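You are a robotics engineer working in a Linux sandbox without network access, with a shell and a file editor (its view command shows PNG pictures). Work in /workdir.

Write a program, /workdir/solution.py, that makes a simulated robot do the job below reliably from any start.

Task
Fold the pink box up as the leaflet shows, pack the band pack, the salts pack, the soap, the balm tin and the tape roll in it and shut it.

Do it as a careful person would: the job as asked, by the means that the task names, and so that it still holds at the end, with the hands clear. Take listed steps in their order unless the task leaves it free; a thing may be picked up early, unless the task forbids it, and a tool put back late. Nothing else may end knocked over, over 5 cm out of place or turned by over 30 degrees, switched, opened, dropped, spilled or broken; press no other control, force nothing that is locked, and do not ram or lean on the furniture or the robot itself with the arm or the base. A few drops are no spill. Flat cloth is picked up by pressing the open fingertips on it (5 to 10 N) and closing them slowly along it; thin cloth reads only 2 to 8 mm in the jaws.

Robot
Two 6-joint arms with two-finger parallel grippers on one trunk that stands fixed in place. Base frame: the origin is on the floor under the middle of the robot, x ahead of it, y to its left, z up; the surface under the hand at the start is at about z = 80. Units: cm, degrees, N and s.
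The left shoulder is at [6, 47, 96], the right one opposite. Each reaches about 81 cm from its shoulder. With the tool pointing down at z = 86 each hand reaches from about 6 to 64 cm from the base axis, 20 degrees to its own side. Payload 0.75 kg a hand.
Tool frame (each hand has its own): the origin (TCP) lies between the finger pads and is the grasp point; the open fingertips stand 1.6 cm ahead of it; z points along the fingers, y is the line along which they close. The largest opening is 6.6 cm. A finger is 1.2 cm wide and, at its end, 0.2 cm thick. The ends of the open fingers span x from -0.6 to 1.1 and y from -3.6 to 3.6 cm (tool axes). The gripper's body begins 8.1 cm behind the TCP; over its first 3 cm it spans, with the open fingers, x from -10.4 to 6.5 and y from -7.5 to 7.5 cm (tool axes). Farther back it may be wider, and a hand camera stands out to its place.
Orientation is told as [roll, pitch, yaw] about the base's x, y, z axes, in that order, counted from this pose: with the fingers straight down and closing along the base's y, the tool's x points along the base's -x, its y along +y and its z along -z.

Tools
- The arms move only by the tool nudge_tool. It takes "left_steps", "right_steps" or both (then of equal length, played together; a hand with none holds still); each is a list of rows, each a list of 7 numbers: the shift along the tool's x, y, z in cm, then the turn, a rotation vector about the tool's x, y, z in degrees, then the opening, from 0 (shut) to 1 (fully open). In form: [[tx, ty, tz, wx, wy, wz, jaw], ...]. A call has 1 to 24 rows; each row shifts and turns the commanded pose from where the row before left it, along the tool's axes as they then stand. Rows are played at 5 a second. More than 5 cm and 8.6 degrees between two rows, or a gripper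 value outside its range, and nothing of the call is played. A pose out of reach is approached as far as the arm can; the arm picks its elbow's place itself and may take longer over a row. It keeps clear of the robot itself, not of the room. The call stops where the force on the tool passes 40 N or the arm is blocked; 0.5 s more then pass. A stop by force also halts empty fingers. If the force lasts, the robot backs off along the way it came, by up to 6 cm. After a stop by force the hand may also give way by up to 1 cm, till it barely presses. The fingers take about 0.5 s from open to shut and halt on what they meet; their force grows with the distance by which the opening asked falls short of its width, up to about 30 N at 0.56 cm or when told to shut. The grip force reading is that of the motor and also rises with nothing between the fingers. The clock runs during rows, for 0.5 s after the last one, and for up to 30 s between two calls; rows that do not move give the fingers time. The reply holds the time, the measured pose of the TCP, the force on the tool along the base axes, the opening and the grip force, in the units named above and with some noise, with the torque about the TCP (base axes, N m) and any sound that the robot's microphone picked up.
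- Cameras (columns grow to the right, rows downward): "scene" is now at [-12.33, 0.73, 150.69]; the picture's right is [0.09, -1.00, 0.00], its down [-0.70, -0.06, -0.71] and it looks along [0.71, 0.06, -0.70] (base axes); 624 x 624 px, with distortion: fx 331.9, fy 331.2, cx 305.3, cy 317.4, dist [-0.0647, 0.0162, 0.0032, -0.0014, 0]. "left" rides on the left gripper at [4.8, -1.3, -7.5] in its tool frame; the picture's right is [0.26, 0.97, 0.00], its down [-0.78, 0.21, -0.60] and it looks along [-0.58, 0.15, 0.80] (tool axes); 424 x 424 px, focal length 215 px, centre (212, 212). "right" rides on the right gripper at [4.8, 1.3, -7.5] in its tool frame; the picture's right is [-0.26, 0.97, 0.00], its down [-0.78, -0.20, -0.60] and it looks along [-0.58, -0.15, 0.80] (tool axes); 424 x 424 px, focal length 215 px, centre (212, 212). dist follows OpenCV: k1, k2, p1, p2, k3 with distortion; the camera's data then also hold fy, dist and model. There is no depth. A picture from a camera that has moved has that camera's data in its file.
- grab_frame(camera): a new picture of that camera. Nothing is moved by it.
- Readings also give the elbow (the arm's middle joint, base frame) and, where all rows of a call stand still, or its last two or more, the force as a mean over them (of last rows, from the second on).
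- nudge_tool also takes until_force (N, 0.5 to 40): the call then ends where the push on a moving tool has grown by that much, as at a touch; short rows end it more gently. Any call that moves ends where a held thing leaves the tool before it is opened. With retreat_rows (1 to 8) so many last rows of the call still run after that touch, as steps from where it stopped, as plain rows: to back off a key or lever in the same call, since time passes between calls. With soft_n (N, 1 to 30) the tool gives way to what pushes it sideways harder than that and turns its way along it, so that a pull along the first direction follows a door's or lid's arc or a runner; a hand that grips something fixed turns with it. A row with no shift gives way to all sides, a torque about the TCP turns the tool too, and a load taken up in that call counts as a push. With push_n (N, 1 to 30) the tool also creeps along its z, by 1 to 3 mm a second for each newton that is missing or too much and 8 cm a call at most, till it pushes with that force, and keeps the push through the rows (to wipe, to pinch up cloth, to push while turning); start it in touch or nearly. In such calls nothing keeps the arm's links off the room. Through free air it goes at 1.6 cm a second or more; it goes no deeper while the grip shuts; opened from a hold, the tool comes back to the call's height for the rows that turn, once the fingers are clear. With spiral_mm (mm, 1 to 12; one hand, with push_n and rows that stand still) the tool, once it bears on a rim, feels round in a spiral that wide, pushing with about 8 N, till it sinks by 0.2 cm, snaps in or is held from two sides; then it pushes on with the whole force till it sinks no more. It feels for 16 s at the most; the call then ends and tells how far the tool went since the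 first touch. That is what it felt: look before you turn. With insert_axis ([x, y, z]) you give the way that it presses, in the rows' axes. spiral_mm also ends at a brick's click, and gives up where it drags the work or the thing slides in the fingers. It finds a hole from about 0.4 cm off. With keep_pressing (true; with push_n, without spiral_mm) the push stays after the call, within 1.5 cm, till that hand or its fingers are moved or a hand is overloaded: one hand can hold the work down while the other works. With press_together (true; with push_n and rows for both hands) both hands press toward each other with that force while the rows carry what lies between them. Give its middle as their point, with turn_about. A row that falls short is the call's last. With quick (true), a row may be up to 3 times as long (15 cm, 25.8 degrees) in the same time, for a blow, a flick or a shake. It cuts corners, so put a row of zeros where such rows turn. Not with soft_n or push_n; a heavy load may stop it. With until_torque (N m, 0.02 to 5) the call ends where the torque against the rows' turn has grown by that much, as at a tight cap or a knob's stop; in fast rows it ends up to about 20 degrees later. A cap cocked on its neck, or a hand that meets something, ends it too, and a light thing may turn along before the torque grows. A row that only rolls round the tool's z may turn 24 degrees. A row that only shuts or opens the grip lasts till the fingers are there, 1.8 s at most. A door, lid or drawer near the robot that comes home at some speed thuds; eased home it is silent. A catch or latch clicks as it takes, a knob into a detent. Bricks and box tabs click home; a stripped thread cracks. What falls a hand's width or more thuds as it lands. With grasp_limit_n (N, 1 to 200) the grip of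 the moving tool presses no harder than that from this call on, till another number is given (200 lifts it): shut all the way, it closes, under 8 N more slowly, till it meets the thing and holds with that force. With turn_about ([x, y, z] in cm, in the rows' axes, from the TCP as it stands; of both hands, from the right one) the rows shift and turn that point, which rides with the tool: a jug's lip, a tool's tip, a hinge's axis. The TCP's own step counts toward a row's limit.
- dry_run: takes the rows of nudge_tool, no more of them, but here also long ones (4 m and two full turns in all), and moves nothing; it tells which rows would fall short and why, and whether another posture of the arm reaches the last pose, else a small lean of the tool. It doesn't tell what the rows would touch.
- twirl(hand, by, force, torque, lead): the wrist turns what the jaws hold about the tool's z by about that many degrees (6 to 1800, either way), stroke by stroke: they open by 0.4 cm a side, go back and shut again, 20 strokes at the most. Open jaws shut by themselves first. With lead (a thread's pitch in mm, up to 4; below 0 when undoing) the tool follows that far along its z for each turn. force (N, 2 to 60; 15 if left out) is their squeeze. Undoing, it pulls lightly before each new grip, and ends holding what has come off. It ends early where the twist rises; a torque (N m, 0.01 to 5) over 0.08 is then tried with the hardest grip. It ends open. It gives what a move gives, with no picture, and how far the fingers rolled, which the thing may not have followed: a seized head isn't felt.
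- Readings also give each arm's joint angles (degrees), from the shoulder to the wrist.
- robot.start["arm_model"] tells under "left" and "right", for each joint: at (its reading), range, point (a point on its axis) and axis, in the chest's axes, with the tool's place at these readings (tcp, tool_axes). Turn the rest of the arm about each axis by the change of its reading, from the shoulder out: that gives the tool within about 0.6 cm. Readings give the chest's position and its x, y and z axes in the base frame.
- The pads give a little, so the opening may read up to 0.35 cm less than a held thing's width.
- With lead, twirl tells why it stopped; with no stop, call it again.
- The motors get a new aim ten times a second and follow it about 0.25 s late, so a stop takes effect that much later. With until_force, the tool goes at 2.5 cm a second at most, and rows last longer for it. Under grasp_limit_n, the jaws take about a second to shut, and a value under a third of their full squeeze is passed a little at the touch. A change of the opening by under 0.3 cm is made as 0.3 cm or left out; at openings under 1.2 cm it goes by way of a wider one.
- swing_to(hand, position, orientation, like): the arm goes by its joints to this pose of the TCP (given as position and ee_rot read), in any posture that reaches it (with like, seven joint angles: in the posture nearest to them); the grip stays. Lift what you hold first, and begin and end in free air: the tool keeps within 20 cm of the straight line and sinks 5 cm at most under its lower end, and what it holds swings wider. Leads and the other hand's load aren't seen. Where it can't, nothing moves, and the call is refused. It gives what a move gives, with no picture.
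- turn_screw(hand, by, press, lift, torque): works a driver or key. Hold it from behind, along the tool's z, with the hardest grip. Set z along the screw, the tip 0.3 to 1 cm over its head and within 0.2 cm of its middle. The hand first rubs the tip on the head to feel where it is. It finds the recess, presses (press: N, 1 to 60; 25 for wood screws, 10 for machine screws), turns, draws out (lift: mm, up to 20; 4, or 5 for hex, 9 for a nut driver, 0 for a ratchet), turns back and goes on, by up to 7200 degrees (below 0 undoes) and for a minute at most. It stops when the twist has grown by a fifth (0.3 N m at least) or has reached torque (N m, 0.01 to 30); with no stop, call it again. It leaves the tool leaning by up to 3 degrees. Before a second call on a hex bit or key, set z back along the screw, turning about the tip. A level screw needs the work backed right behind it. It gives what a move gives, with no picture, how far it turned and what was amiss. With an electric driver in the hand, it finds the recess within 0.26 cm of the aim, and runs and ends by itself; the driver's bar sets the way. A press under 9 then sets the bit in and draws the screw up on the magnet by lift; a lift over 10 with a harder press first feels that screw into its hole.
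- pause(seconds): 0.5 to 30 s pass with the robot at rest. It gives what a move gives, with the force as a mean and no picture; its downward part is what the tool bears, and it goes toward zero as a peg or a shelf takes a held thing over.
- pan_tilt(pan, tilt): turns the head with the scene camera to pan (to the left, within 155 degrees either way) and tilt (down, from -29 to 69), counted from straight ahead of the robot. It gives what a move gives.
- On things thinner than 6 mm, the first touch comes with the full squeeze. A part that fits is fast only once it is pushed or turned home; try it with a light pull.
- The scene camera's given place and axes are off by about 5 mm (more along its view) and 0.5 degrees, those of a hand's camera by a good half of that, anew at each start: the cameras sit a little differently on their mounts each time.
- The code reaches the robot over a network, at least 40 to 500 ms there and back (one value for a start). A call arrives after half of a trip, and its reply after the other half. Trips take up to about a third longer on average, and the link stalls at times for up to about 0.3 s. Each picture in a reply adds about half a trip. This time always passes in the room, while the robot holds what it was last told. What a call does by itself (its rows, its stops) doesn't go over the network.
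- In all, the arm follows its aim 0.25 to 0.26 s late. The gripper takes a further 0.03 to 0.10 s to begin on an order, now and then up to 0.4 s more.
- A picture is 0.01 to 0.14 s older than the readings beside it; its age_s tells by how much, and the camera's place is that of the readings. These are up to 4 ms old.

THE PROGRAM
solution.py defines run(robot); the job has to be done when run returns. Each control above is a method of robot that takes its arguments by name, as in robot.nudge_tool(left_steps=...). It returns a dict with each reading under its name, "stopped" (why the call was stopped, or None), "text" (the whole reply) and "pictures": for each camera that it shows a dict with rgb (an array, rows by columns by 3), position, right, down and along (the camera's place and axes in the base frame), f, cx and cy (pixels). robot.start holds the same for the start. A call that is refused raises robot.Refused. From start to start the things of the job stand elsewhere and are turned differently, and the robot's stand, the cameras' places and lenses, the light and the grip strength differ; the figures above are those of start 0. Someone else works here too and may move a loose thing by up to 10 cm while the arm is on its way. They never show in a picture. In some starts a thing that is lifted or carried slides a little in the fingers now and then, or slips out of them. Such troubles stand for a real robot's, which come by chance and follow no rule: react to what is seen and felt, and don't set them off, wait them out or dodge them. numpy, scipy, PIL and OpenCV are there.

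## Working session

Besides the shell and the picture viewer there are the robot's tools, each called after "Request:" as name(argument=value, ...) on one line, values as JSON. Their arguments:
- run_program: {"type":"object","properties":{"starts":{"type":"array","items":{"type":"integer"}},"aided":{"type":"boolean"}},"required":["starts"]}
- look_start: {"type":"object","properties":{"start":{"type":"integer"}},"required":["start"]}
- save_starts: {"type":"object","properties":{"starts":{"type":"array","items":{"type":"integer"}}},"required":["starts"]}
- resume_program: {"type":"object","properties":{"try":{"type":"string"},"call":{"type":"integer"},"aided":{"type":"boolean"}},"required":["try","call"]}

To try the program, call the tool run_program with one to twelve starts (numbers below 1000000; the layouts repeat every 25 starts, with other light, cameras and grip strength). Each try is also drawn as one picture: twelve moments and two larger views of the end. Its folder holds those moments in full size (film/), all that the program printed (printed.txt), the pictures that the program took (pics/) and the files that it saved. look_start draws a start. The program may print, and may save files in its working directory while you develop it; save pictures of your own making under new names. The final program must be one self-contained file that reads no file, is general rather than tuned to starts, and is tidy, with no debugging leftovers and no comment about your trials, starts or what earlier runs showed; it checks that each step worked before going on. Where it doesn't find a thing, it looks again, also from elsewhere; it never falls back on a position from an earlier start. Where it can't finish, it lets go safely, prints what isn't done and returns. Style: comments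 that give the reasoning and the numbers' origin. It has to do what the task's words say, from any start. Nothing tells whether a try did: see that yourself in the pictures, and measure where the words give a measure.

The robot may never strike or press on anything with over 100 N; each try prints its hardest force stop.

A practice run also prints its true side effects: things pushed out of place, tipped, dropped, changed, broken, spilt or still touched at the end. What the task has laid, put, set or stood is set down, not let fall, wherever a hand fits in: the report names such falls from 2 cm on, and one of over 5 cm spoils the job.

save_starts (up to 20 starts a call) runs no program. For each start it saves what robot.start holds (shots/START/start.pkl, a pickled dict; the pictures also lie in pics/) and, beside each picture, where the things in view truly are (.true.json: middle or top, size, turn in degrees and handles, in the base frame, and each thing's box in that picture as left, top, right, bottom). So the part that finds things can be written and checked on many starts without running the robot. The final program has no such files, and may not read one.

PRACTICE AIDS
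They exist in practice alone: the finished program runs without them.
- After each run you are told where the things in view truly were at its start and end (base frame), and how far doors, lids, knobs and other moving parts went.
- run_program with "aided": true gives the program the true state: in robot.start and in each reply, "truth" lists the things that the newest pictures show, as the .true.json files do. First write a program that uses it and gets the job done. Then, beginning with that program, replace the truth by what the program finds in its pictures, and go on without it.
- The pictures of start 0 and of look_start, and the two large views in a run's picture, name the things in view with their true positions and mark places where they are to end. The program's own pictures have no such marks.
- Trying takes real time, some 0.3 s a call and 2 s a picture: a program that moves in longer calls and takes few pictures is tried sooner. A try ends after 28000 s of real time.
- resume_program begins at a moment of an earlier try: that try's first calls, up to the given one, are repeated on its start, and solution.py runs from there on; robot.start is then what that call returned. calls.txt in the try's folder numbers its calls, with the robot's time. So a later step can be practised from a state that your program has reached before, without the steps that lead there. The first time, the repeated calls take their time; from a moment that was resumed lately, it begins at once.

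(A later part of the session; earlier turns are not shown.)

View /workdir/v/a.png

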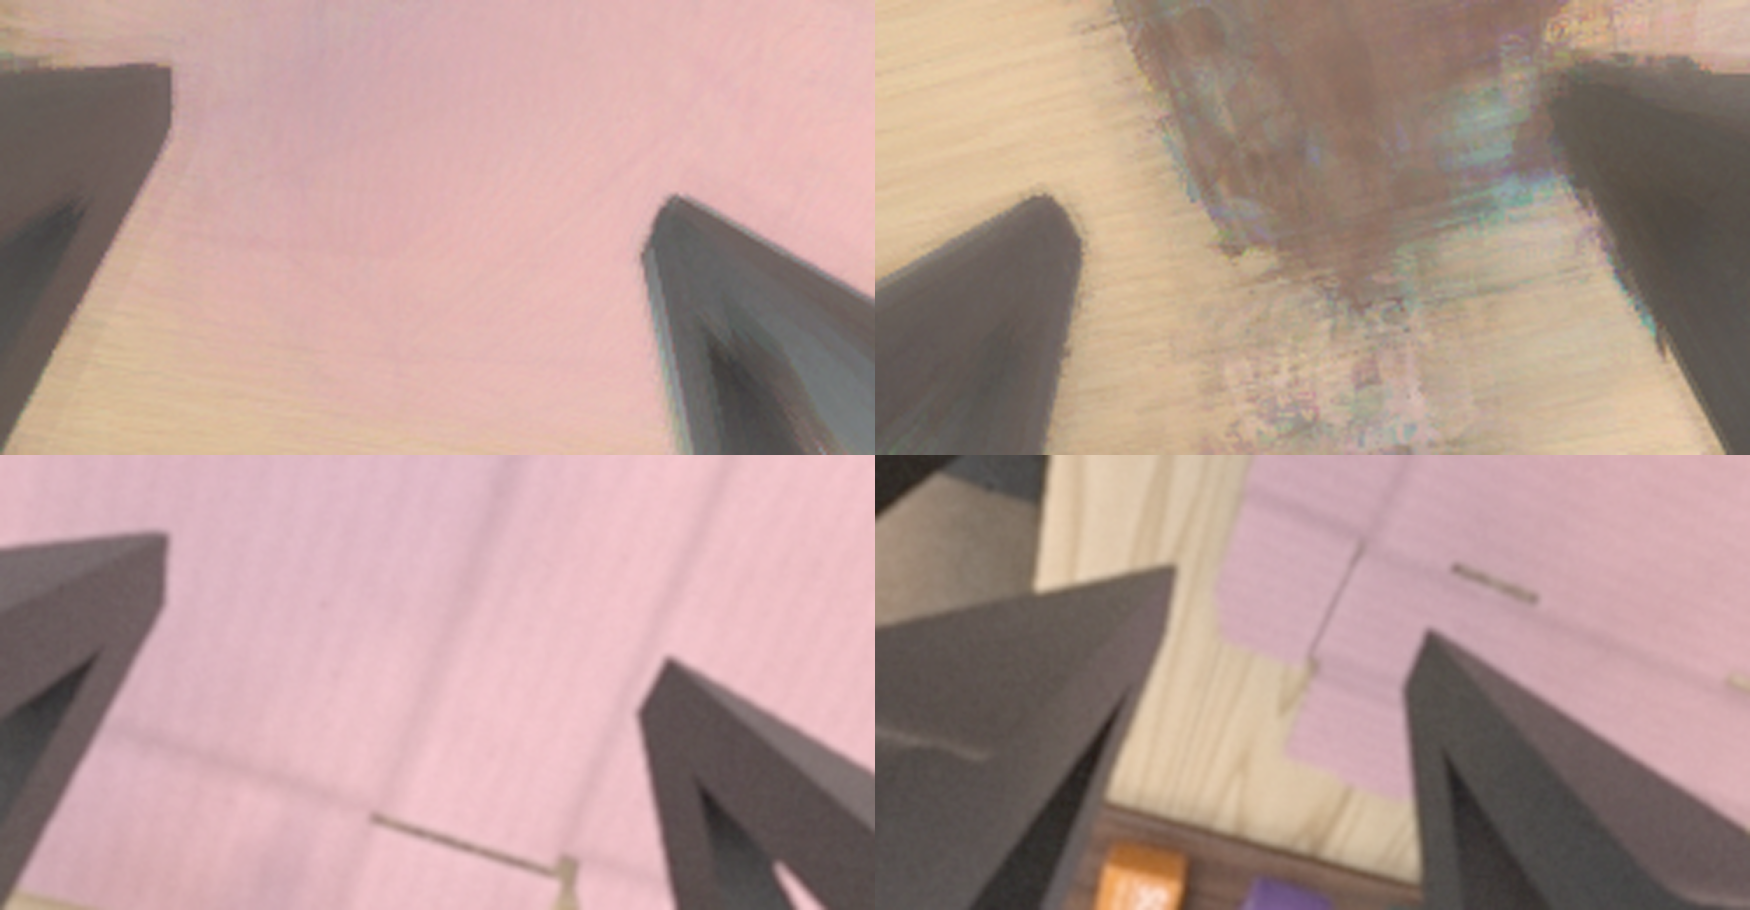

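```bash
cd /workdir; cat > src/00_head.py <<'EOF'
import math

import cv2
import numpy as np
from scipy.spatial.transform import Rotation

TABLE = 80.0            # height of the bench top, cm
OPEN = 6.6              # largest opening of the jaws, cm
TIP = 1.6               # the fingertips stand this far ahead of the TCP
DOWN = np.diag([-1.0, 1.0, -1.0])       # tool axes at orientation [0, 0, 0]
X, Y, Z = np.eye(3)


class Trouble(Exception):
    """A step did not work and cannot be put right."""


# ---------------------------------------------------------------- geometry

def rot(v):
    """Rotation matrix of a rotation vector in radians."""
    a = math.sqrt(v[0] * v[0] + v[1] * v[1] + v[2] * v[2])
    if a < 1e-12:
        return np.eye(3)
    x, y, z = v[0] / a, v[1] / a, v[2] / a
    c, s = math.cos(a), math.sin(a)
    k = 1 - c
    return np.array([[c + x * x * k, x * y * k - z * s, x * z * k + y * s],
                     [x * y * k + z * s, c + y * y * k, y * z * k - x * s],
                     [x * z * k - y * s, y * z * k + x * s, c + z * z * k]])


def turn(axis, degrees):
    return rot(unit(axis) * math.radians(degrees))


def rotvec(R):
    return Rotation.from_matrix(R).as_rotvec()


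def unit(v):
    v = np.asarray(v, float)
    return v / np.linalg.norm(v)


def orthonormal(R):
    u, _, vt = np.linalg.svd(R)
    return u @ vt


def wrap(degrees, period=360.0):
    return (degrees + period / 2) % period - period / 2


def vec(*values):
    return np.array(values, float)


EOF
cat > src/10_arm.py <<'EOF'
# ---------------------------------------------------------------- the arms

MOVING = [0, 1, 3, 4, 5, 6]     # the third of the seven listed joints is rigid


class Chain:
    """Kinematics of one arm, from robot.start["arm_model"]."""

    def __init__(self, model, chest):
        self.at = np.radians(np.array(model["at"])[MOVING])
        self.range = np.radians(np.array(model["range"])[MOVING])
        self.point = np.array(model["point"])[MOVING] + chest
        self.axis = np.array([unit(model["axis"][j]) for j in MOVING])
        self.tcp = np.array(model["tcp"]) + chest
        self.R = orthonormal(np.array(model["tool_axes"]).T)
        self.shoulder = self.point[1]

    def forward(self, q):
        """TCP, tool axes, joint axes and joint places at the joint angles q."""
        R, t = np.eye(3), np.zeros(3)
        axes, points = [], []
        for a, p, d in zip(self.axis, self.point, q - self.at):
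            axes.append(R @ a)
            points.append(R @ p + t)
            step = rot(a * d)
            R, t = R @ step, R @ (p - step @ p) + t
        return R @ self.tcp + t, R @ self.R, np.array(axes), np.array(points)

    def inverse(self, p, R, q):
        """Joint angles near q for a pose, and by how much they miss it (cm)."""
        q = q.copy()
        for _ in range(40):
            p1, R1, axes, points = self.forward(q)
            # A turn counts with the 20 cm from the wrist to the TCP.
            miss = np.r_[p - p1, 20 * rotvec(R @ R1.T)]
            if np.abs(miss).max() < 2e-3:
                break
            J = np.vstack([np.cross(axes, p1 - points).T, 20 * axes.T])
            d = np.linalg.solve(J.T @ J + 0.3 * np.eye(6), J.T @ miss)
            q = np.clip(q + d * min(1, 0.4 / (np.abs(d).max() + 1e-12)), *self.range.T)
        return q, float(np.linalg.norm(miss))


class Pose:
    """A place of the point midway between the fingertips, tool axes and opening (cm).

    press (cm) is how far the command goes below that place, to bear on the bench.
    """

    def __init__(self, tip, R, gap, press=0.0):
        self.tip, self.R, self.gap, self.press = np.array(tip, float), R, gap, press

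    def but(self, tip=None, R=None, gap=None, press=None, shift=0.0):
        return Pose((self.tip if tip is None else tip) + np.asarray(shift, float),
                    self.R if R is None else R, self.gap if gap is None else gap,
                    self.press if press is None else press)

    def toward(self, other, f):
        return Pose(self.tip + f * (other.tip - self.tip),
                    rot(f * rotvec(other.R @ self.R.T)) @ self.R,
                    self.gap + f * (other.gap - self.gap),
                    self.press + f * (other.press - self.press))


class Arm:
    """One arm, driven in true coordinates.

    Two things stand between a command and the fingertips. Each joint trails its
    command by a dead band, which is learnt from the readings and added ahead of time.
    And the readings are off by a turn and a shift, which the hand camera measures.
    """

    def __init__(self, robot, name):
        self.robot, self.name = robot, name
        start = robot.start
        self.chain = Chain(start["arm_model"][name], np.array(start["chest position"]))
        self.take(start)
        self.command = self.chain.forward(self.q)[:2]
        self.q_command = self.q.copy()
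        self.learnt = np.zeros((2, 6))
        self.twist, self.offset = np.eye(3), np.zeros(3)    # true pose from read pose
        self.goal = self.pose()

    def take(self, reply):
        self.reply = reply
        self.read_p = np.array(reply[self.name + "_position"], float)
        self.read_R = Rotation.from_euler(
            "xyz", reply[self.name + "_ee_rot"], degrees=True).as_matrix() @ DOWN
        self.width = reply[self.name + "_grip_width"]
        rough = np.radians(np.array(reply[self.name + "_joint angles"])[MOVING])
        self.q = self.chain.inverse(self.read_p, self.read_R, rough)[0]

    def pose(self):
        R = self.twist @ self.read_R
        return Pose(self.read_p + self.offset + TIP * R[:, 2], R, self.width)

    def solve(self, pose, q, press=0.0):
        p = pose.tip - TIP * pose.R[:, 2] - self.offset - press * Z
        return self.chain.inverse(p, self.twist.T @ pose.R, q)

    def band(self, q):
        """Lead of the command over each joint as it moves down (row 0) or up (row 1).

        Measured in slow steps. The shoulder's friction grows with the arm's reach.
        """
        wrist = self.chain.forward(q)[3][4]
        reach = np.linalg.norm((wrist - self.chain.shoulder)[:2])
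        lift = max(0.7, 1.4 + 0.06 * (reach - 38))
        return self.learnt + np.radians([[-0.2, -lift, -0.5, -0.35, -0.45, -0.3],
                                         [0.2, 0.6, 0.55, 0.35, 0.45, 0.3]])

    def plan(self, poses, speed):
        """Rows that lead through the poses; a row takes 0.2 s and speed is in cm/s."""
        path, last = [], self.goal
        for pose in poses:
            # A turn moves the wrist, 20 cm behind the tips, about 0.35 cm a degree.
            angle = math.degrees(np.linalg.norm(rotvec(pose.R @ last.R.T)))
            way = np.linalg.norm(pose.tip - last.tip) + abs(pose.press - last.press)
            n = max(1, math.ceil(max(way, 0.2 * angle) / (0.2 * speed) - 0.01),
                    math.ceil(angle / 6.5), math.ceil(way / 3))
            path += [last.toward(pose, (i + 1) / n) for i in range(n)]
            last = pose
        rows, states = [], []
        q, lead, (p0, R0) = self.q, self.q_command - self.q, self.command
        if self.goal.press:
            lead = lead - (self.solve(self.goal, q, self.goal.press)[0]
                           - self.solve(self.goal, q)[0])
        for pose in path:
            q1, miss = self.solve(pose, q)
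            if miss > 0.1 or q1[2] < math.radians(12):
                raise Trouble("a pose is out of the %s arm's reach" % self.name)
            band = self.band(q1)
            moves = np.abs(q1 - q) > math.radians(0.05)
            lead = np.where(moves, np.where(q1 > q, band[1], band[0]), np.clip(lead, *band))
            q_command = lead + (self.solve(pose, q1, pose.press)[0] if pose.press else q1)
            q = np.where(moves, q1, q)
            p1, R1 = self.chain.forward(q_command)[:2]
            spin = rotvec(R0.T @ R1)
            n = max(math.ceil(np.linalg.norm(p1 - p0) / 4.9),
                    math.ceil(math.degrees(np.linalg.norm(spin)) / 8.5), 1)
            for i in range(n):
                Ri = R0 @ rot(spin * i / n)
                rows.append([float(v) for v in (*(Ri.T @ (p1 - p0) / n), *np.degrees(spin / n),
                                                min(1.0, max(0.0, pose.gap / OPEN)))])
                states.append((q_command, pose))
            p0, R0 = p1, R1
        return rows, states

    def move(self, *poses, speed=12.0, rest=0, **options):
        """Go through the poses; rest adds so many rows that stand still."""
        rows, states = self.plan(poses, speed)
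        rows += [[0.0] * 6 + rows[-1][6:]] * rest
        states += states[-1:] * rest
        for i in range(0, len(rows), 24):
            self.take(self.robot.nudge_tool(**{self.name + "_steps": rows[i:i + 24]}, **options))
            self.q_command, self.goal = states[min(i + 24, len(rows)) - 1]
            self.command = self.chain.forward(self.q_command)[:2]
            if self.reply["stopped"] or "out of reach" in self.reply["text"]:
                # The robot has dropped its command and holds where it is.
                self.q_command = self.q.copy()
                self.command = self.chain.forward(self.q)[:2]
                self.goal = self.pose().but(gap=self.goal.gap)
                return False
        return True

    def settle(self, within=0.08, tries=4):
        """Close in on the goal in free air, and learn the dead bands on the way."""
        for _ in range(tries):
            now = self.pose()
            angle = np.linalg.norm(rotvec(self.goal.R @ now.R.T))
            if np.linalg.norm(now.tip - self.goal.tip) + 3 * angle < within + 0.02:
                return
            before = self.q
            wanted = self.solve(self.goal, before)[0] - before
            self.move(self.goal)
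            band, lead = self.band(self.q), self.q_command - self.q
            for j in np.flatnonzero(np.abs(wanted) > math.radians(0.05)):
                side = int(wanted[j] > 0)
                self.learnt[side, j] += 0.7 * np.clip(lead[j] - band[side, j], -0.01, 0.01)

    def grip(self, gap, **options):
        return self.move(self.goal.but(gap=gap), **options)


EOF
cat > src/20_model.py <<'EOF'
# ---------------------------------------------------------------- the blank

# The blank in its own frame, in cm, measured on pictures of it: the origin is under the
# middle of the floor, y points to the lid and x along the front wall. Panels that come
# in pairs end in "-" or "+" after the sign of their x.
CARD = 0.3
HALF_X, FRONT_Y, BACK_Y = 11.15, -8.17, 8.15        # the creases round the floor
WALL = 4.9
EAR_Y, TOP_Y, INNER_Y, INNER_END = 7.83, -13.07, -13.73, -18.5
LID_Y, LID_X, FLAP_Y, FLAP_END, WING_END = 13.06, 10.78, 28.35, 32.4, 14.9


class Panel:
    """A stiff panel. Its outline starts with the two ends of its crease."""

    def __init__(self, parent, outline, joined=(), marks=()):
        self.parent, self.outline = parent, np.array(outline, float)
        a, b = self.outline[:2]
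        along = unit(b - a)
        out = vec(-along[1], along[0])
        if out @ (self.outline.mean(0) - a) < 0:
            out = -out
        self.pivot = vec(*(a + b) / 2, CARD / 2)
        self.out = vec(*out, 0)
        self.axis = np.cross(self.out, Z)       # a positive angle lifts the panel
        self.length = ((self.outline - a) @ out).max()
        self.hull = cv2.convexHull(self.outline.astype(np.float32))[:, 0].astype(float)
        # Cut edges and creases, each as two ends and the direction away from the card.
        self.cuts, self.creases = [], []
        for i, a in enumerate(self.outline):
            b = self.outline[(i + 1) % len(self.outline)]
            n = unit(vec(b[1] - a[1], a[0] - b[0]))
            if n @ (a - self.outline.mean(0)) < 0:
                n = -n
            if i == 0 and parent:
                self.creases.append((a, b, n))
            elif i not in joined:
                self.cuts.append((a, b, n))
        self.cuts += [tuple(np.array(v, float) for v in mark) for mark in marks]


def make_panels():
    def across(x0, y0, x1, y1):
        return [(-x0, y0), (x0, y0), (x1, y1), (-x1, y1)]

    slots = [mark for s in (-1, 1) for mark in (
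        ((4.25 * s, -7.37), (7.85 * s, -7.37), (0, -1)),
        ((4.25 * s, -7.82), (7.85 * s, -7.82), (0, 1)))]
    panels = {
        "floor": Panel(None, across(HALF_X, FRONT_Y, HALF_X, BACK_Y), range(4), slots),
        "front": Panel("floor", across(11.28, FRONT_Y, 11.28, TOP_Y), [2]),
        "top": Panel("front", across(10.8, TOP_Y, 10.78, INNER_Y), [2]),
        "inner": Panel("top", across(10.78, INNER_Y, 10.55, INNER_END), [2], [
            ((x0, y), (x1, y), (0, -1)) for x0, x1, y in (
                (-10.5, -7.9, INNER_END), (-7.5, -4.6, -18.8), (-4.2, 4.2, INNER_END),
                (4.6, 7.5, -18.8), (7.9, 10.5, INNER_END))]),
        "back": Panel("floor", across(11.25, BACK_Y, 11.25, LID_Y), [2]),
        "lid": Panel("back", across(LID_X, LID_Y, LID_X, FLAP_Y), range(4)),
        "flap": Panel("lid", across(10.35, FLAP_Y, 9.2, FLAP_END))}
    for s, tag in ((-1, "-"), (1, "+")):
        def mirrored(*points):
            return [(s * x, y) for x, y in points]
        panels["side" + tag] = Panel("floor", mirrored(
            (HALF_X, -EAR_Y), (HALF_X, EAR_Y), (16.07, EAR_Y), (16.07, -EAR_Y)), [1, 3])
        panels["front ear" + tag] = Panel("side" + tag, mirrored(
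            (11.42, -EAR_Y), (15.95, -EAR_Y), (15.9, -11.9), (14.9, -13.85), (11.42, -13.85)))
        panels["back ear" + tag] = Panel("side" + tag, mirrored(
            (11.5, EAR_Y), (15.95, EAR_Y), (15.9, 11.5), (14.95, 13.4), (11.5, 13.4)))
        panels["wing" + tag] = Panel("lid", mirrored(
            (LID_X, 13.55), (LID_X, 27.6), (WING_END, 26.1), (WING_END, 18.3), (13.9, 16.0),
            (12.6, 14.45)))
    return panels


PANELS = make_panels()
HINGES = [name for name in PANELS if name != "floor"]


class Box:
    """Where the blank lies and how far each crease is folded (degrees)."""

    def __init__(self, x, y, yaw):
        self.p, self.R = vec(x, y, TABLE), turn(Z, yaw)
        self.angle = dict.fromkeys(HINGES, 0.0)

    def copy(self, **angles):
        other = Box(0, 0, 0)
        other.p, other.R, other.angle = self.p.copy(), self.R.copy(), dict(self.angle, **angles)
        return other

    @property
    def yaw(self):
        return math.degrees(math.atan2(self.R[1, 0], self.R[0, 0]))

    def at(self, x, y, z=0.0):
        return self.p + self.R @ vec(x, y, z)

    def frames(self):
        """For each panel the turn and shift that take its flat points to the base frame."""
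        frames = {"floor": (self.R, self.p)}
        for name in HINGES:
            panel = PANELS[name]
            R, t = frames[panel.parent]
            fold = turn(panel.axis, self.angle[name])
            frames[name] = (R @ fold, R @ (panel.pivot - fold @ panel.pivot) + t)
        return frames


EOF
python3 - <<'EOF'
import pickle,cv2,numpy as np
from scipy.ndimage import map_coordinates,gaussian_filter
np.set_printoptions(precision=2,suppress=True,linewidth=200)
MOUNT={'left':(np.array([4.825,-1.318,-7.447]),np.array([[.2563,.9666,0],[-.7757,.2057,-.5966],[-.5767,.1527,.8025]])),
'right':(np.array([4.781,1.248,-7.54]),np.array([[-.256,.9667,0],[-.7758,-.2055,-.5966],[-.5768,-.1527,.8025]]))}
# silhouette lines of the left camera's fingers: (p0,p1) with the finger on the right-hand side
lines=[((100,155.5),(134,152.5)),((138,155),(137.3,169)),((134,178),(115,212)),((280,250),(274,208)),((274,201),(279,190)),((285,190),(318,209))]
def fitl(g,a,b):
    a,b=np.array(a,float),np.array(b,float)
    for w in (7,2.5,2):
        d=(b-a)/np.linalg.norm(b-a); n=np.array([d[1],-d[0]])
        t=np.linspace(0,1,12); o=np.arange(-w,w,.1)
        P=a+(b-a)*t[:,None,None]+n*o[None,:,None]
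        v=map_coordinates(g,[P[...,1],P[...,0]],order=3)
        gr=np.gradient(v,axis=1); k=o[gr.argmax(1)]
        c=np.polyfit(t,k,1) if w<7 else [0,np.median(k)]
        a,b=a+n*c[1],b+n*(c[0]+c[1])
    return np.cross([*a,1],[*b,1])
out=[]
for i in range(25):
    s=pickle.load(open(f'shots/{i}/start.pkl','rb'))
    g=gaussian_filter(s['pictures']['left']['rgb'].astype(float).sum(2),.7)
    l=[fitl(g,*x) for x in lines]
    c=[np.cross(l[a],l[b]) for a,b in ((0,1),(1,2),(3,4),(4,5))]
    c=np.array([x[:2]/x[2] for x in c])
    p,A=MOUNT['left']; d=np.c_[(c-211.5)/215,np.ones(4)]@A
    P=p+d*((1.6-p[2])/d[:,2:])
    out.append(np.r_[c.ravel(),P[:,:2].ravel()])
out=np.array(out); print(np.median(out,0)); print(np.median(abs(out-np.median(out,0)),0)*1.48); print(out[:8])
EOF
```

```text
[139.95 148.03 137.53 169.23 271.91 200.3  279.39 183.56   0.81  -3.44  -0.17  -3.49  -0.2    3.21   0.76   3.11]
[3.27 2.55 3.69 3.3  5.45 1.89 2.97 3.05 0.13 0.16 0.2  0.17 0.13 0.25 0.16 0.13]
[[ 141.39  146.24  139.35  169.4   276.32  201.11  285.19  182.43    0.92   -3.39   -0.2    -3.4    -0.2     3.41    0.89    3.36]
 [ 130.23  145.87  127.93  184.74  269.46  199.74  278.52  181.5     0.81   -3.85   -1.16   -3.88   -0.21    3.04    0.86    3.03]
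 [ 135.57  146.77  134.05  169.68  275.66  202.25  285.21  184.62    0.83   -3.63   -0.28   -3.64   -0.27    3.4     0.78    3.41]
 [ 138.96  148.03  138.38  169.4   270.68  200.3   279.56  182.94    0.81   -3.48   -0.21   -3.45   -0.23    3.11    0.8     3.11]
 [ 135.92  152.15  135.2   173.58  268.22  204.24  277.1   186.89    0.59   -3.6    -0.47   -3.58   -0.49    3.09    0.57    3.09]
 [ 147.69  140.48  140.44  165.91  276.48  199.02  277.01  185.66    1.24   -3.15   -0.01   -3.37   -0.08    3.36    0.63    3.05]
 [ 139.38  148.81  136.77  166.65  275.59  199.6   282.62  176.43    0.78   -3.46   -0.09   -3.53   -0.13    3.33    1.15    3.09]
 [ 146.81  153.06  141.87  165.56 1166.31 4622.11  279.39  186.43    0.67   -3.14    0.02   -3.31   16.97   -8.17    0.62    3.18]]
```

```bash
cd /workdir; python3 - <<'EOF'
import re
s=open('src/00_head.py').read()
s=s.replace("TIP = 1.6               # the fingertips stand this far ahead of the TCP","TIP = np.array([0.3, 0.0, 1.6])         # midway between the fingertips, in tool axes")
open('src/00_head.py','w').write(s)
s=open('src/10_arm.py').read()
s=s.replace("TIP * R[:, 2]","R @ TIP").replace("TIP * pose.R[:, 2]","pose.R @ TIP")
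s=s.replace("self.twist, self.offset = np.eye(3), np.zeros(3)    # true pose from read pose","self.twist, self.offset = np.eye(3), np.zeros(3)    # true pose from read pose\n        self.mount = np.zeros(3)        # the camera's true place less its given one, tool axes")
open('src/10_arm.py','w').write(s)
EOF
cat > src/30_vision.py <<'EOF'
# ---------------------------------------------------------------- pictures

def sample(image, uv):
    """Bilinear lookup at pixel coordinates of any shape."""
    flat = np.ascontiguousarray(uv, np.float32).reshape(-1, uv.shape[-2], 2)
    out = cv2.remap(image, flat, None, cv2.INTER_LINEAR, borderMode=cv2.BORDER_REPLICATE)
    return out.reshape(uv.shape[:-1] + image.shape[2:])


def disc(radius):
    return cv2.getStructuringElement(cv2.MORPH_ELLIPSE, (2 * radius + 1,) * 2)


class View:
    """A picture with the best guess of where its camera truly was."""

    def __init__(self, picture, arm=None):
        self.arm, self.rgb = arm, np.asarray(picture["rgb"])
        self.f = vec(picture["f"], picture.get("fy", picture["f"]))
        self.centre = vec(picture["cx"], picture["cy"]) - 0.5
        self.dist = np.array(picture.get("dist", np.zeros(5)), float)
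        self.p = np.array(picture["position"], float)
        self.R = orthonormal(np.array([picture[k] for k in ("right", "down", "along")]).T)
        self.pivot = self.p
        if arm:
            self.read = arm.read_p, arm.read_R
            lever = self.p - arm.read_p + arm.read_R @ arm.mount
            self.pivot = arm.read_p + arm.offset
            self.p, self.R = self.pivot + arm.twist @ lever, arm.twist @ self.R
        self.given = self.p, self.R
        # Logarithms make the contrasts independent of exposure and colour cast.
        log = np.log(cv2.GaussianBlur(self.rgb.astype(np.float32), (0, 0), 0.8) + 12)
        self.log = log
        self.light = log.mean(2)
        self.pink = log[..., 0] + log[..., 2] - 2 * log[..., 1]
        # The robot is nearly black: broad dark patches may hide anything.
        bright = np.percentile(self.rgb.max(2), 90)
        dark = (cv2.blur(self.rgb.max(2), (3, 3)) < 0.42 * bright) & (self.pink < 0.22)
        self.dark = cv2.morphologyEx(dark.astype(np.uint8), cv2.MORPH_OPEN, disc(3))
        self.hidden = cv2.dilate(self.dark, disc(4))
        if arm:
            pose = arm.pose()
            for s in (-1, 1):
                tip = pose.tip + pose.R @ vec(0, s * pose.gap / 2, -0.2)
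                cv2.circle(self.hidden, tuple(int(v) for v in self.project(tip)), 16, 1, -1)

    def depth(self, points):
        return (points - self.p) @ self.R[:, 2]

    def project(self, points):
        c = (points - self.p) @ self.R
        xy = np.clip(c[..., :2] / np.maximum(c[..., 2:], 1e-3), -2, 2)
        if self.dist.any():
            k1, k2, p1, p2, k3 = self.dist
            x, y = xy[..., 0], xy[..., 1]
            r2 = x * x + y * y
            k = 1 + r2 * (k1 + r2 * (k2 + r2 * k3))
            xy = np.stack([x * k + 2 * p1 * x * y + p2 * (r2 + 2 * x * x),
                           y * k + 2 * p2 * x * y + p1 * (r2 + 2 * y * y)], -1)
        return xy * self.f + self.centre

    def rays(self, uv):
        K = np.array([[self.f[0], 0, self.centre[0]], [0, self.f[1], self.centre[1]], [0, 0, 1]])
        xy = cv2.undistortPoints(np.array(uv, float).reshape(-1, 1, 2), K, self.dist)[:, 0]
        return np.c_[xy, np.ones(len(xy))] @ self.R.T

    def inside(self, uv, margin=3):
        return ((uv > margin) & (uv < vec(*self.light.shape[::-1]) - 1 - margin)).all(-1)

    def shift(self, spin, move):
        """Correct the camera's pose by a turn about its pivot and a shift."""
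        R = rot(spin)
        self.p, self.R = self.pivot + move + R @ (self.p - self.pivot), R @ self.R
        self.pivot = self.pivot + move

    def correction(self):
        """Turn and shift of the camera since the picture was taken."""
        p, R = self.given
        spin = self.R @ R.T
        return rotvec(spin), self.p - p - (np.eye(3) - spin.T) @ (self.p - self.pivot)

    def from_above(self, image, xs, ys, z):
        """The image laid on a level grid, and which cells it shows."""
        grid = np.stack([*np.meshgrid(xs, ys), np.full((len(ys), len(xs)), z)], -1)
        uv = self.project(grid)
        return sample(image, uv), self.inside(uv) & (self.depth(grid) > 2)


def find_mount(view):
    """The hand camera's offset on its mount, from where it sees the open fingertips.

    The outlines are those of the fingers in the left camera; the right one is its mirror.
    """
    arm = view.arm
    outlines = ([(104, 151.3), (139.2, 148.2), (137.3, 169.5), (118.3, 203.5)],
                [(277.5, 242.6), (271.5, 200.6), (279.6, 183.6), (312.6, 202.6)])
    light = view.light if arm.name == "left" else view.light[:, ::-1].copy()
    shifts = np.stack(np.meshgrid(*[np.arange(-16, 16.1, 0.5)] * 2), -1)
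    across, targets = [], []
    for side, outline in zip((-1, 1), np.array(outlines)):
        score = 0.0
        for a, b in zip(outline[:-1], outline[1:]):
            n = unit(vec(b[1] - a[1], a[0] - b[0]))
            uv = shifts[:, :, None] + np.linspace(a, b, 14)[2:-2]
            score = score + (sample(light, uv + n) - sample(light, uv - n)).mean(-1)
        uv = outline[1:3].mean(0) + shifts.reshape(-1, 2)[score.argmax()]
        if arm.name == "right":
            uv[0], side = light.shape[1] - 1 - uv[0], -side
        ray = unit(view.rays(uv)[0])
        pose = arm.pose()
        across.append(np.eye(3) - np.outer(ray, ray))
        targets.append(across[-1] @ (pose.tip + side * pose.gap / 2 * pose.R[:, 1] - view.p))
    move = np.linalg.lstsq(np.vstack(across), np.concatenate(targets), rcond=None)[0]
    return arm.mount + arm.pose().R.T @ move


def find_blank(view):
    """The flat blank in a scene picture: its outline is slid and turned over the pink."""
    cell = 0.5
    xs, ys = np.arange(-10, 110, cell), np.arange(-50, 100, cell)
    pink, seen = view.from_above(view.pink, xs, ys, TABLE)
    seen &= view.from_above(view.dark, xs, ys, TABLE)[0] == 0
    # The card reads about 0.35 and the bench about -0.15.
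    vote = (np.clip((pink - 0.1) / 0.15, -1, 1) * seen).astype(np.float32)
    best = (-np.inf,)
    for yaw in range(-180, 180, 3):
        shape = np.zeros((145, 145), np.uint8)
        for panel in PANELS.values():
            corners = panel.outline @ turn(Z, yaw)[:2, :2].T / cell + 72
            cv2.fillPoly(shape, [np.round(corners * 16).astype(np.int32)], 1, shift=4)
        template = 2.0 * shape - cv2.dilate(shape, disc(5))
        _, score, _, (i, j) = cv2.minMaxLoc(
            cv2.matchTemplate(vote, template.astype(np.float32), cv2.TM_CCORR))
        best = max(best, (score / np.abs(template).sum(), xs[i + 72], ys[j + 72], yaw))
    return Box(*best[1:]), best[0]


# ---------------------------------------------------------------- fitting the model

def edge_samples():
    """Points along the cut edges and creases: panel, place, direction, normal, is crease."""
    rows = []
    for name, panel in PANELS.items():
        for crease, edges in enumerate((panel.cuts, panel.creases)):
            for a, b, n in edges:
                length = np.linalg.norm(b - a)
                count = max(1, round(length / (1.4 if length > 8 else 0.8)))
                rows += [(list(PANELS).index(name), *(a + (b - a) * (i + 0.5) / count),
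                          *unit(b - a), *n, crease) for i in range(count) if length > 1]
    return np.array(rows)


SAMPLES = edge_samples()
OWNER, IS_CREASE = SAMPLES[:, 0].astype(int), SAMPLES[:, 7] > 0


def lineage(name):
    return [] if name == "floor" else [name] + lineage(PANELS[name].parent)


MOVED_BY = np.array([[hinge in lineage(name) for hinge in HINGES] for name in PANELS])


def covered(points, owner, eye, frames):
    """Which points another panel hides from the eye."""
    out = np.zeros(len(points), bool)
    for k, (name, panel) in enumerate(PANELS.items()):
        R, t = frames[name]
        e, local = (eye - t) @ R, (points - t) @ R
        face = CARD if e[2] > CARD / 2 else 0.0
        behind = (face - local[:, 2]) * np.sign(e[2] - face) > 0.12
        f = (e[2] - face) / np.where(behind, e[2] - local[:, 2], 1.0)
        hit = e[:2] + f[:, None] * (local[:, :2] - e[:2])
        sides = np.roll(panel.hull, -1, 0) - panel.hull
        d = hit[:, None] - panel.hull
        within = (sides[:, 0] * d[..., 1] - sides[:, 1] * d[..., 0]) / np.hypot(*sides.T)
        out |= behind & (within.min(1) > -0.05) & (owner != k)
    return out


class Edges:
    """The model's edges as one view should see them."""

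    def __init__(self, view, box, only=None):
        frames = box.frames()
        Rs = np.array([frames[name][0] for name in PANELS])[OWNER]
        ts = np.array([frames[name][1] for name in PANELS])[OWNER]
        flat = np.c_[SAMPLES[:, 1:3], np.full(len(SAMPLES), CARD / 2)]
        middle = np.einsum("nij,nj->ni", Rs, flat) + ts
        facing = np.einsum("ni,ni->n", view.p - middle, Rs[:, :, 2])
        # What shows is the outline of the face that is turned to the camera.
        points = middle + np.sign(facing)[:, None] * CARD / 2 * Rs[:, :, 2]
        uv = view.project(points)
        along = view.project(points + 0.05 * np.einsum("nij,nj->ni", Rs[:, :, :2], SAMPLES[:, 3:5]))
        out = view.project(points + 0.05 * np.einsum("nij,nj->ni", Rs[:, :, :2], SAMPLES[:, 5:7]))
        along, out = (along - uv) / 0.05, (out - uv) / 0.05
        stretch = np.linalg.norm(along, axis=1)
        along /= stretch[:, None] + 1e-9
        normal = np.c_[along[:, 1], -along[:, 0]]
        scale = (normal * out).sum(1)           # pixels a cm, across the edge
        normal *= np.sign(scale)[:, None]
        angles = np.array([box.angle.get(name, 0.0) for name in PANELS])[OWNER]
        keep = view.inside(uv) & (view.depth(points) > 3) & (stretch > 1.2)
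        keep &= ~IS_CREASE | ((facing > 0) & (np.abs(angles) < 100) & (np.abs(scale) > 2))
        if only is not None:
            keep &= only[OWNER]
        keep[keep] = ~covered(points[keep], OWNER[keep], view.p, frames)
        self.view, self.frames, self.index = view, frames, np.flatnonzero(keep)
        self.owner, self.crease, self.scale = OWNER[keep], IS_CREASE[keep], np.abs(scale[keep])
        self.points, self.uv = points[keep], uv[keep]
        self.along, self.normal, self.angle = along[keep], normal[keep], angles[keep]

    def response(self, offsets):
        """How much the picture looks like each edge (0 to 1), at offsets across it."""
        view = self.view
        uv = self.uv[:, None] + offsets[None, :, None] * self.normal[:, None]
        n, t = self.normal[:, None], self.along[:, None]

        def strip(image, across):
            return sum(sample(image, uv + across * n + k * t) for k in (-2.0, 0.0, 2.0)) / 3

        # A cut edge has card on its inner side and something else, or other light, beyond.
        pink_in, pink_out = strip(view.pink, -1.3), strip(view.pink, 1.3)
        step = strip(view.light, -1.1) - strip(view.light, 1.1)
        cut = (np.maximum(pink_in - pink_out, 0) / 0.25 + np.abs(step) / 0.12)
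        cut *= np.clip((strip(view.pink, -2.5) - 0.05) / 0.15, 0, 1)
        # A crease is a faint dark band about half a centimetre wide.
        half = np.clip(0.42 * self.scale, 2, 9)[:, None, None]
        band = (strip(view.light, -half) + strip(view.light, half)) / 2 - strip(view.light, 0)
        fold = np.maximum(band, 0) / 0.03 * (np.minimum(pink_in, pink_out) > 0.15)
        value = np.where(self.crease[:, None], fold, cut)
        known = view.inside(uv) & (sample(view.hidden, uv) == 0)
        return value / (1 + value) * known, known

    def by_motion(self):
        """Pixels across each edge for a cm of motion of its point, along the base axes."""
        return np.stack([((self.view.project(self.points + 0.01 * e) - self.uv)
                          * self.normal).sum(1) / 0.01 for e in np.eye(3)], 1)


def fit(views, box, loose=None, slide=0.5, spin=1.5, lift=0.0, reach=(12, 7, 4, 2.5, 2.5)):
    """Move the model, and correct the cameras, till its edges lie on those of the pictures.

    loose gives the creases that may have changed, each with its spread in degrees; slide
    (cm), spin and lift (degrees) are the spreads of the box's pose. Returns the new box,
    with box.found, the share of each panel's edges in view that was found, and
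    box.spread, what is left of the creases' spreads.
    """
    loose = loose or {}
    before, box = box, box.copy()
    free = [h for h in HINGES if h in loose]
    spreads = [[math.radians(lift) + 1e-5] * 2 + [math.radians(spin) + 1e-5]
               + [slide + 1e-4] * 2 + [0.2 * lift + 1e-4], np.radians([loose[h] for h in free])]
    spreads = np.concatenate(spreads + [view.spread for view in views])
    first = 6 + len(free)
    for width in reach:
        offsets = np.linspace(-width, width, int(min(61, 6 * width + 1)) | 1)
        rows, misses, weights, owners = [], [], [], []
        for k, view in enumerate(views):
            edges = Edges(view, box)
            if not len(edges.uv):
                continue
            value, known = edges.response(offsets)
            peak = np.zeros_like(known)
            peak[:, 1:-1] = ((value[:, 1:-1] >= value[:, :-2]) & (value[:, 1:-1] > value[:, 2:])
                             & known[:, :-2] & known[:, 2:])
            liked = value * peak * np.exp(-0.5 * (offsets / width) ** 2)
            best, i = liked.argmax(1), np.arange(len(value))
            a, b, c = (value[i, np.clip(best + d, 0, len(offsets) - 1)] for d in (-1, 0, 1))
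            fine = np.clip(0.5 * (a - c) / np.minimum(a - 2 * b + c, -1e-6), -0.5, 0.5)
            weight = np.clip((b * peak[i, best] - 0.25) / 0.3, 0, 1)
            weight *= np.where(edges.crease, np.where(np.abs(edges.angle) < 20, 0.5, 0.15), 1.0)
            g = edges.by_motion()
            J = np.zeros((len(g), len(spreads)))
            J[:, :3], J[:, 3:6] = np.cross(edges.points - box.p, g), g
            for j, hinge in enumerate(free):
                R, t = edges.frames[hinge]
                panel = PANELS[hinge]
                J[:, 6 + j] = (np.cross(edges.points - R @ panel.pivot - t, g) @ (R @ panel.axis)
                               * MOVED_BY[edges.owner, HINGES.index(hinge)])
            J[:, first + 6 * k:first + 6 * k + 6] = -np.c_[np.cross(edges.points - view.pivot, g), g]
            shown = known[:, len(offsets) // 2] | (weight > 0)
            rows.append(J[shown])
            misses.append((offsets[best] + fine * (offsets[1] - offsets[0]))[shown])
            weights.append(weight[shown])
            owners.append(np.where(edges.crease, -1, edges.owner)[shown])
        if not rows:
            raise Trouble("the box is out of sight")
        J, miss, weight, owner = (np.concatenate(v) for v in (rows, misses, weights, owners))
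        gone = np.concatenate([rotvec(box.R @ before.R.T), box.p - before.p,
                               np.radians([box.angle[h] - before.angle[h] for h in free])]
                              + [np.concatenate(view.correction()) for view in views])
        d = np.zeros(len(spreads))
        for tight in (1.0, 0.7, 0.5, 0.35, 0.3, 0.3):
            # Neighbouring samples err alike, so each counts as if it were 2 px off.
            w = weight / (1 + ((miss - J @ d) / (tight * width)) ** 2) ** 2 / max(2, width / 3) ** 2
            H = (J.T * w) @ J + np.diag(spreads ** -2.0)
            d = np.linalg.solve(H, (J.T * w) @ miss - gone / spreads ** 2)
        box.R, box.p = rot(d[:3]) @ box.R, box.p + d[3:6]
        for j, hinge in enumerate(free):
            box.angle[hinge] += math.degrees(d[6 + j])
        for k, view in enumerate(views):
            view.shift(*d[first + 6 * k:first + 6 * k + 6].reshape(2, 3))
    good = (weight > 0) & (np.abs(miss - J @ d) < 1.5)
    box.found = {name: (int(good[owner == k].sum()), int((owner == k).sum()))
                 for k, name in enumerate(PANELS)}
    box.quality = float(good.mean()) if len(good) else 0.0
    box.count = int(good.sum())
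    left = np.degrees(np.sqrt(np.diag(np.linalg.inv(H))))
    box.spread = dict(zip(free, left[6:first]))
    return box


EOF
cat > dev.py <<'EOF'
# offline helpers
import glob,pickle,json,sys
for f in sorted(glob.glob('/workdir/src/[0-5]*.py')): exec(compile(open(f).read(),f,'exec'))
exec(open('/workdir/src/dbg.py').read())
def truth(i):
    t={}
    for c in ('scene','left','right'):
        t.update({d['name']:d for d in json.load(open(f'/workdir/shots/{i}/pics/000_{c}.true.json'))['things']})
    return t
class Fake:
    def __init__(s,start): s.start=start
def tile(ims,n,path='/workdir/v/a.png'):
    H=max(i.shape[0] for i in ims);W=max(i.shape[1] for i in ims)
    ims=[np.pad(i,((0,H-i.shape[0]),(0,W-i.shape[1]),(0,0))) for i in ims]
    while len(ims)%n: ims.append(ims[0]*0)
    cv2.imwrite(path,np.vstack([np.hstack(ims[i:i+n]) for i in range(0,len(ims),n)]))
EOF
cat > src/dbg.py <<'EOF'
import pickle, time
np.set_printoptions(precision=2, suppress=True, linewidth=220)
def draw(view, box, k=1.5, text=''):
    im = cv2.resize(view.rgb[..., ::-1].copy(), None, fx=k, fy=k, interpolation=cv2.INTER_CUBIC)
    if box is not None:
        e = Edges(view, box)
        if len(e.uv):
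            v, known = e.response(np.array([-1., 0, 1]))
            for uv, c, val, kn in zip(e.uv, e.crease, v.max(1), known[:, 1]):
                col = (128, 128, 128) if not kn else (0, 0, 255) if val < .3 else (255, 100, 0) if c else (0, 200, 0)
                cv2.circle(im, tuple(int(round(x * 8)) for x in (uv + .5) * k - .5), 12, col, -1, cv2.LINE_AA, 3)
    for i, t in enumerate(text.split('\n')):
        cv2.putText(im, t, (3, 14 + 15 * i), 0, .45, (0, 0, 0), 3); cv2.putText(im, t, (3, 14 + 15 * i), 0, .45, (0, 255, 255), 1)
    return im
TRUE = {'left side': 'side-', 'right side': 'side+', 'left front ear': 'front ear-', 'right front ear': 'front ear+', 'left back ear': 'back ear-', 'right back ear': 'back ear+',
        'front wall': 'front', 'wall top': 'top', 'inner wall': 'inner', 'back wall': 'back', 'lid': 'lid', 'lid flap': 'flap', 'left lid wing': 'wing-', 'right lid wing': 'wing+'}
def true_angles(reply):
    return {TRUE[d['name'][9:]]: d['now'] for d in reply.get('truth', []) if d['name'][9:] in TRUE and d['name'].startswith('pink box')}
def true_box(reply):
    for d in reply.get('truth', []):
        if d['name'] == 'pink box': return d['centre'], d['yaw'], d['tilt']
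def brief(a, least=1.5): return ' '.join('%s=%.0f' % (k.replace(' ear', 'E'), v) for k, v in a.items() if abs(v) >= least)
EOF
cat > t1.py <<'EOF'
from dev import *
ims=[]
for i in range(25):
    s=pickle.load(open(f'shots/{i}/start.pkl','rb')); t=truth(i)['pink box']
    t0=time.time()
    v=View(s['pictures']['scene']); b,sc=find_blank(v)
    v.spread=np.r_[np.radians([.1]*3),[.1]*3]
    b=fit([v],b,slide=2,spin=4,reach=(5,3,2,2))
    t1=time.time()
    arm=Arm(Fake(s),'left'); arm.mount=find_mount(View(s['pictures']['left'],arm))
    ar=Arm(Fake(s),'right'); ar.mount=find_mount(View(s['pictures']['right'],ar))
    h=View(s['pictures']['left'],arm); h.spread=np.r_[np.radians([4]*3),[.4]*3]
    b2=fit([h],b,slide=.6,spin=.6,reach=(30,20,12,7,4,2.5,2.5))
    r,m=h.correction()
    print(i,'%.2f'%sc,b.p[:2]-t['centre'][:2],'%.1f q%.2f'%(b.yaw-t['yaw'],b.quality),'mount',arm.mount,ar.mount,'| q%.2f'%b2.quality,b2.count,np.degrees(r),m,b2.p[:2]-t['centre'][:2],'%.2f %.2f'%(t1-t0,time.time()-t1))
    if i<6: ims.append(draw(h,b2,1.2))
tile(ims,3)
EOF
python3 t1.py
```

```text
0 0.89 [-0.26  1.08] 0.3 q0.93 mount [-0.21  0.04  0.28] [-0.28  0.07  0.34] | q0.97 319 [ 3.19 -1.42 -3.3 ] [0.03 0.29 0.14] [-0.34  0.43] 0.41 0.15
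1 0.90 [0.23 0.1 ] -0.4 q0.98 mount [-0.26  0.45  0.39] [ 0.35  0.55 -0.14] | q0.96 291 [-1.72  1.69  1.9 ] [-0.05 -0.02  0.01] [0.34 0.16] 0.39 0.17
2 0.91 [ 0.5  -0.53] 0.2 q0.98 mount [-0.29  0.17  0.59] [-0.06 -0.04  0.33] | q0.96 301 [2.23 0.57 2.25] [ 0.16 -0.05  0.01] [ 0.13 -0.42] 0.40 0.17
3 0.90 [0.99 0.5 ] -0.6 q0.96 mount [ 0.03  0.18 -0.02] [ 0.44  0.02 -0.19] | q0.97 317 [-0.35 -1.32  1.54] [ 0.22  0.14 -0.14] [0.5  0.18] 0.36 0.15
4 0.90 [ 0.58 -1.15] 0.4 q0.96 mount [0.21 0.22 0.11] [-0.02  0.05 -0.3 ] | q0.97 318 [ 0.93 -2.89  4.69] [ 0.12 -0.38 -0.07] [ 0.3  -0.29] 0.36 0.17
5 0.90 [-0.1  -0.77] 0.0 q0.74 mount [-0.39  0.03 -0.13] [-0.66  0.07  0.14] | q0.96 286 [ 0.22 -1.   -0.69] [-0.07 -0.25  0.02] [ 0.05 -0.2 ] 0.39 0.15
6 0.87 [ 0.03 -0.38] -0.5 q0.91 mount [-0.37  0.14  0.21] [0.35 0.34 0.26] | q0.92 264 [ 0.29 -0.3  -3.43] [ 0.04 -0.15 -0.  ] [-0.05 -0.03] 0.35 0.14
7 0.90 [-0.03 -0.65] -0.1 q0.88 mount [-0.6  -0.09 -0.04] [-0.2  -0.16  0.56] | q0.94 306 [-1.43 -0.68 -0.5 ] [-0.12 -0.27  0.07] [ 0.25 -0.05] 0.34 0.16
8 0.93 [ 1.6  -0.03] -0.1 q0.98 mount [ 0.12  0.09 -0.29] [-0.27  0.01  0.26] | q0.95 273 [-0.41  0.08 -3.92] [ 0.42 -0.01  0.12] [0.65 0.  ] 0.37 0.15
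9 0.89 [0.49 0.1 ] -0.3 q0.95 mount [ 0.17  0.31 -0.62] [-0.58 -0.04  1.01] | q0.99 287 [-0.29 -2.24 -2.08] [ 0.04 -0.08  0.1 ] [0.41 0.27] 0.37 0.16
10 0.82 [0.32 0.66] -0.7 q0.92 mount [ 0.01  0.22 -0.05] [ 0.24 -0.22  0.22] | q0.98 296 [-1.14 -0.38 -2.06] [-0.04  0.1   0.01] [0.41 0.44] 0.39 0.15
11 0.86 [1.1  1.78] -0.9 q0.83 mount [-0.11 -0.21 -0.07] [-0.05  0.07  0.06] | q0.88 314 [ 5.39 -0.99 -4.15] [ 0.49  0.76 -0.19] [-0.01  0.07] 0.36 0.17
12 0.92 [ 0.65 -0.9 ] -0.7 q0.96 mount [-0.06  0.2  -0.18] [0.26 0.06 0.34] | q0.97 314 [-1.31 -2.07  2.97] [ 0.1  -0.43  0.1 ] [0.43 0.06] 0.41 0.17
13 0.92 [-0.99 -0.02] -0.8 q0.99 mount [-0.46  0.06  0.01] [-0.02 -0.08  0.09] | q0.96 318 [-3.45  2.63 -2.78] [-0.34 -0.09  0.15] [-0.21  0.18] 0.38 0.16
14 0.80 [-0.66 -0.3 ] -0.5 q0.88 mount [-0.1  -0.01  0.34] [ 0.1  -0.28  0.22] | q0.93 287 [ 0.32 -0.39  0.35] [-0.17 -0.08  0.21] [-0.27 -0.11] 0.36 0.17
15 0.89 [-0.5   1.04] -0.2 q0.95 mount [-0.54  0.14  0.2 ] [ 0.17 -0.12 -0.02] | q0.95 349 [ 0.15 -1.33 -0.09] [-0.12  0.19 -0.12] [-0.22  0.61] 0.39 0.16
16 0.89 [ 0.73 -0.36] 0.3 q0.97 mount [0.06 0.15 0.2 ] [ 0.28  0.07 -0.47] | q0.90 310 [-1.6   1.29  2.85] [ 0.03 -0.15  0.02] [ 0.66 -0.02] 0.42 0.16
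17 0.74 [-1.58 -0.59] 0.1 q0.80 mount [-0.7   0.21 -0.08] [-0.06  0.12  0.05] | q0.90 211 [ 0.75 -3.27 -0.56] [-0.47 -0.4   0.14] [-0.53  0.31] 0.39 0.14
18 0.93 [-0.06 -0.  ] 0.2 q0.96 mount [-0.06  0.11 -0.01] [-0.13 -0.53  0.3 ] | q0.97 305 [ 2.07 -0.89  3.17] [ 0.07  0.02 -0.11] [-0.22 -0.03] 0.38 0.16
19 0.93 [ 0.58 -0.01] -0.3 q0.97 mount [ 0.41 -0.04 -0.24] [-0.39 -0.25  0.63] | q0.99 297 [-1.79 -1.66 -0.83] [ 0.05 -0.17  0.08] [0.45 0.37] 0.40 0.14
20 0.93 [ 0.37 -0.26] -0.1 q0.93 mount [0.01 0.4  0.11] [-0.38  0.14  0.19] | q0.94 271 [ 3.65 -2.55 -2.83] [ 0.11 -0.13  0.02] [0.12 0.04] 0.37 0.14
21 0.92 [ 0.16 -0.56] -0.2 q0.97 mount [ 0.3  -0.06 -0.44] [-0.27 -0.18  0.26] | q0.86 299 [-0.31  1.85 -1.3 ] [-0.02 -0.09  0.2 ] [ 0.21 -0.36] 0.39 0.16
22 0.94 [-0.82 -0.47] 0.3 q0.98 mount [-0.19  0.17  0.08] [-0.86  0.08  0.49] | q0.93 283 [-0.19 -2.41  1.7 ] [-0.25 -0.29  0.06] [-0.26  0.19] 0.38 0.17
23 0.93 [0.19 0.86] 0.2 q0.92 mount [-0.11  0.24  0.39] [ 0.43  0.19 -0.13] | q0.91 281 [-0.62  2.94 -0.95] [-0.06  0.34  0.08] [0.33 0.1 ] 0.42 0.17
24 0.90 [0.09 0.19] 0.1 q0.90 mount [-0.26  0.29  0.51] [-0.38 -0.27  0.03] | q0.91 299 [-0.82  2.51  2.87] [-0.08  0.05  0.08] [0.28 0.07] 0.40 0.17
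```

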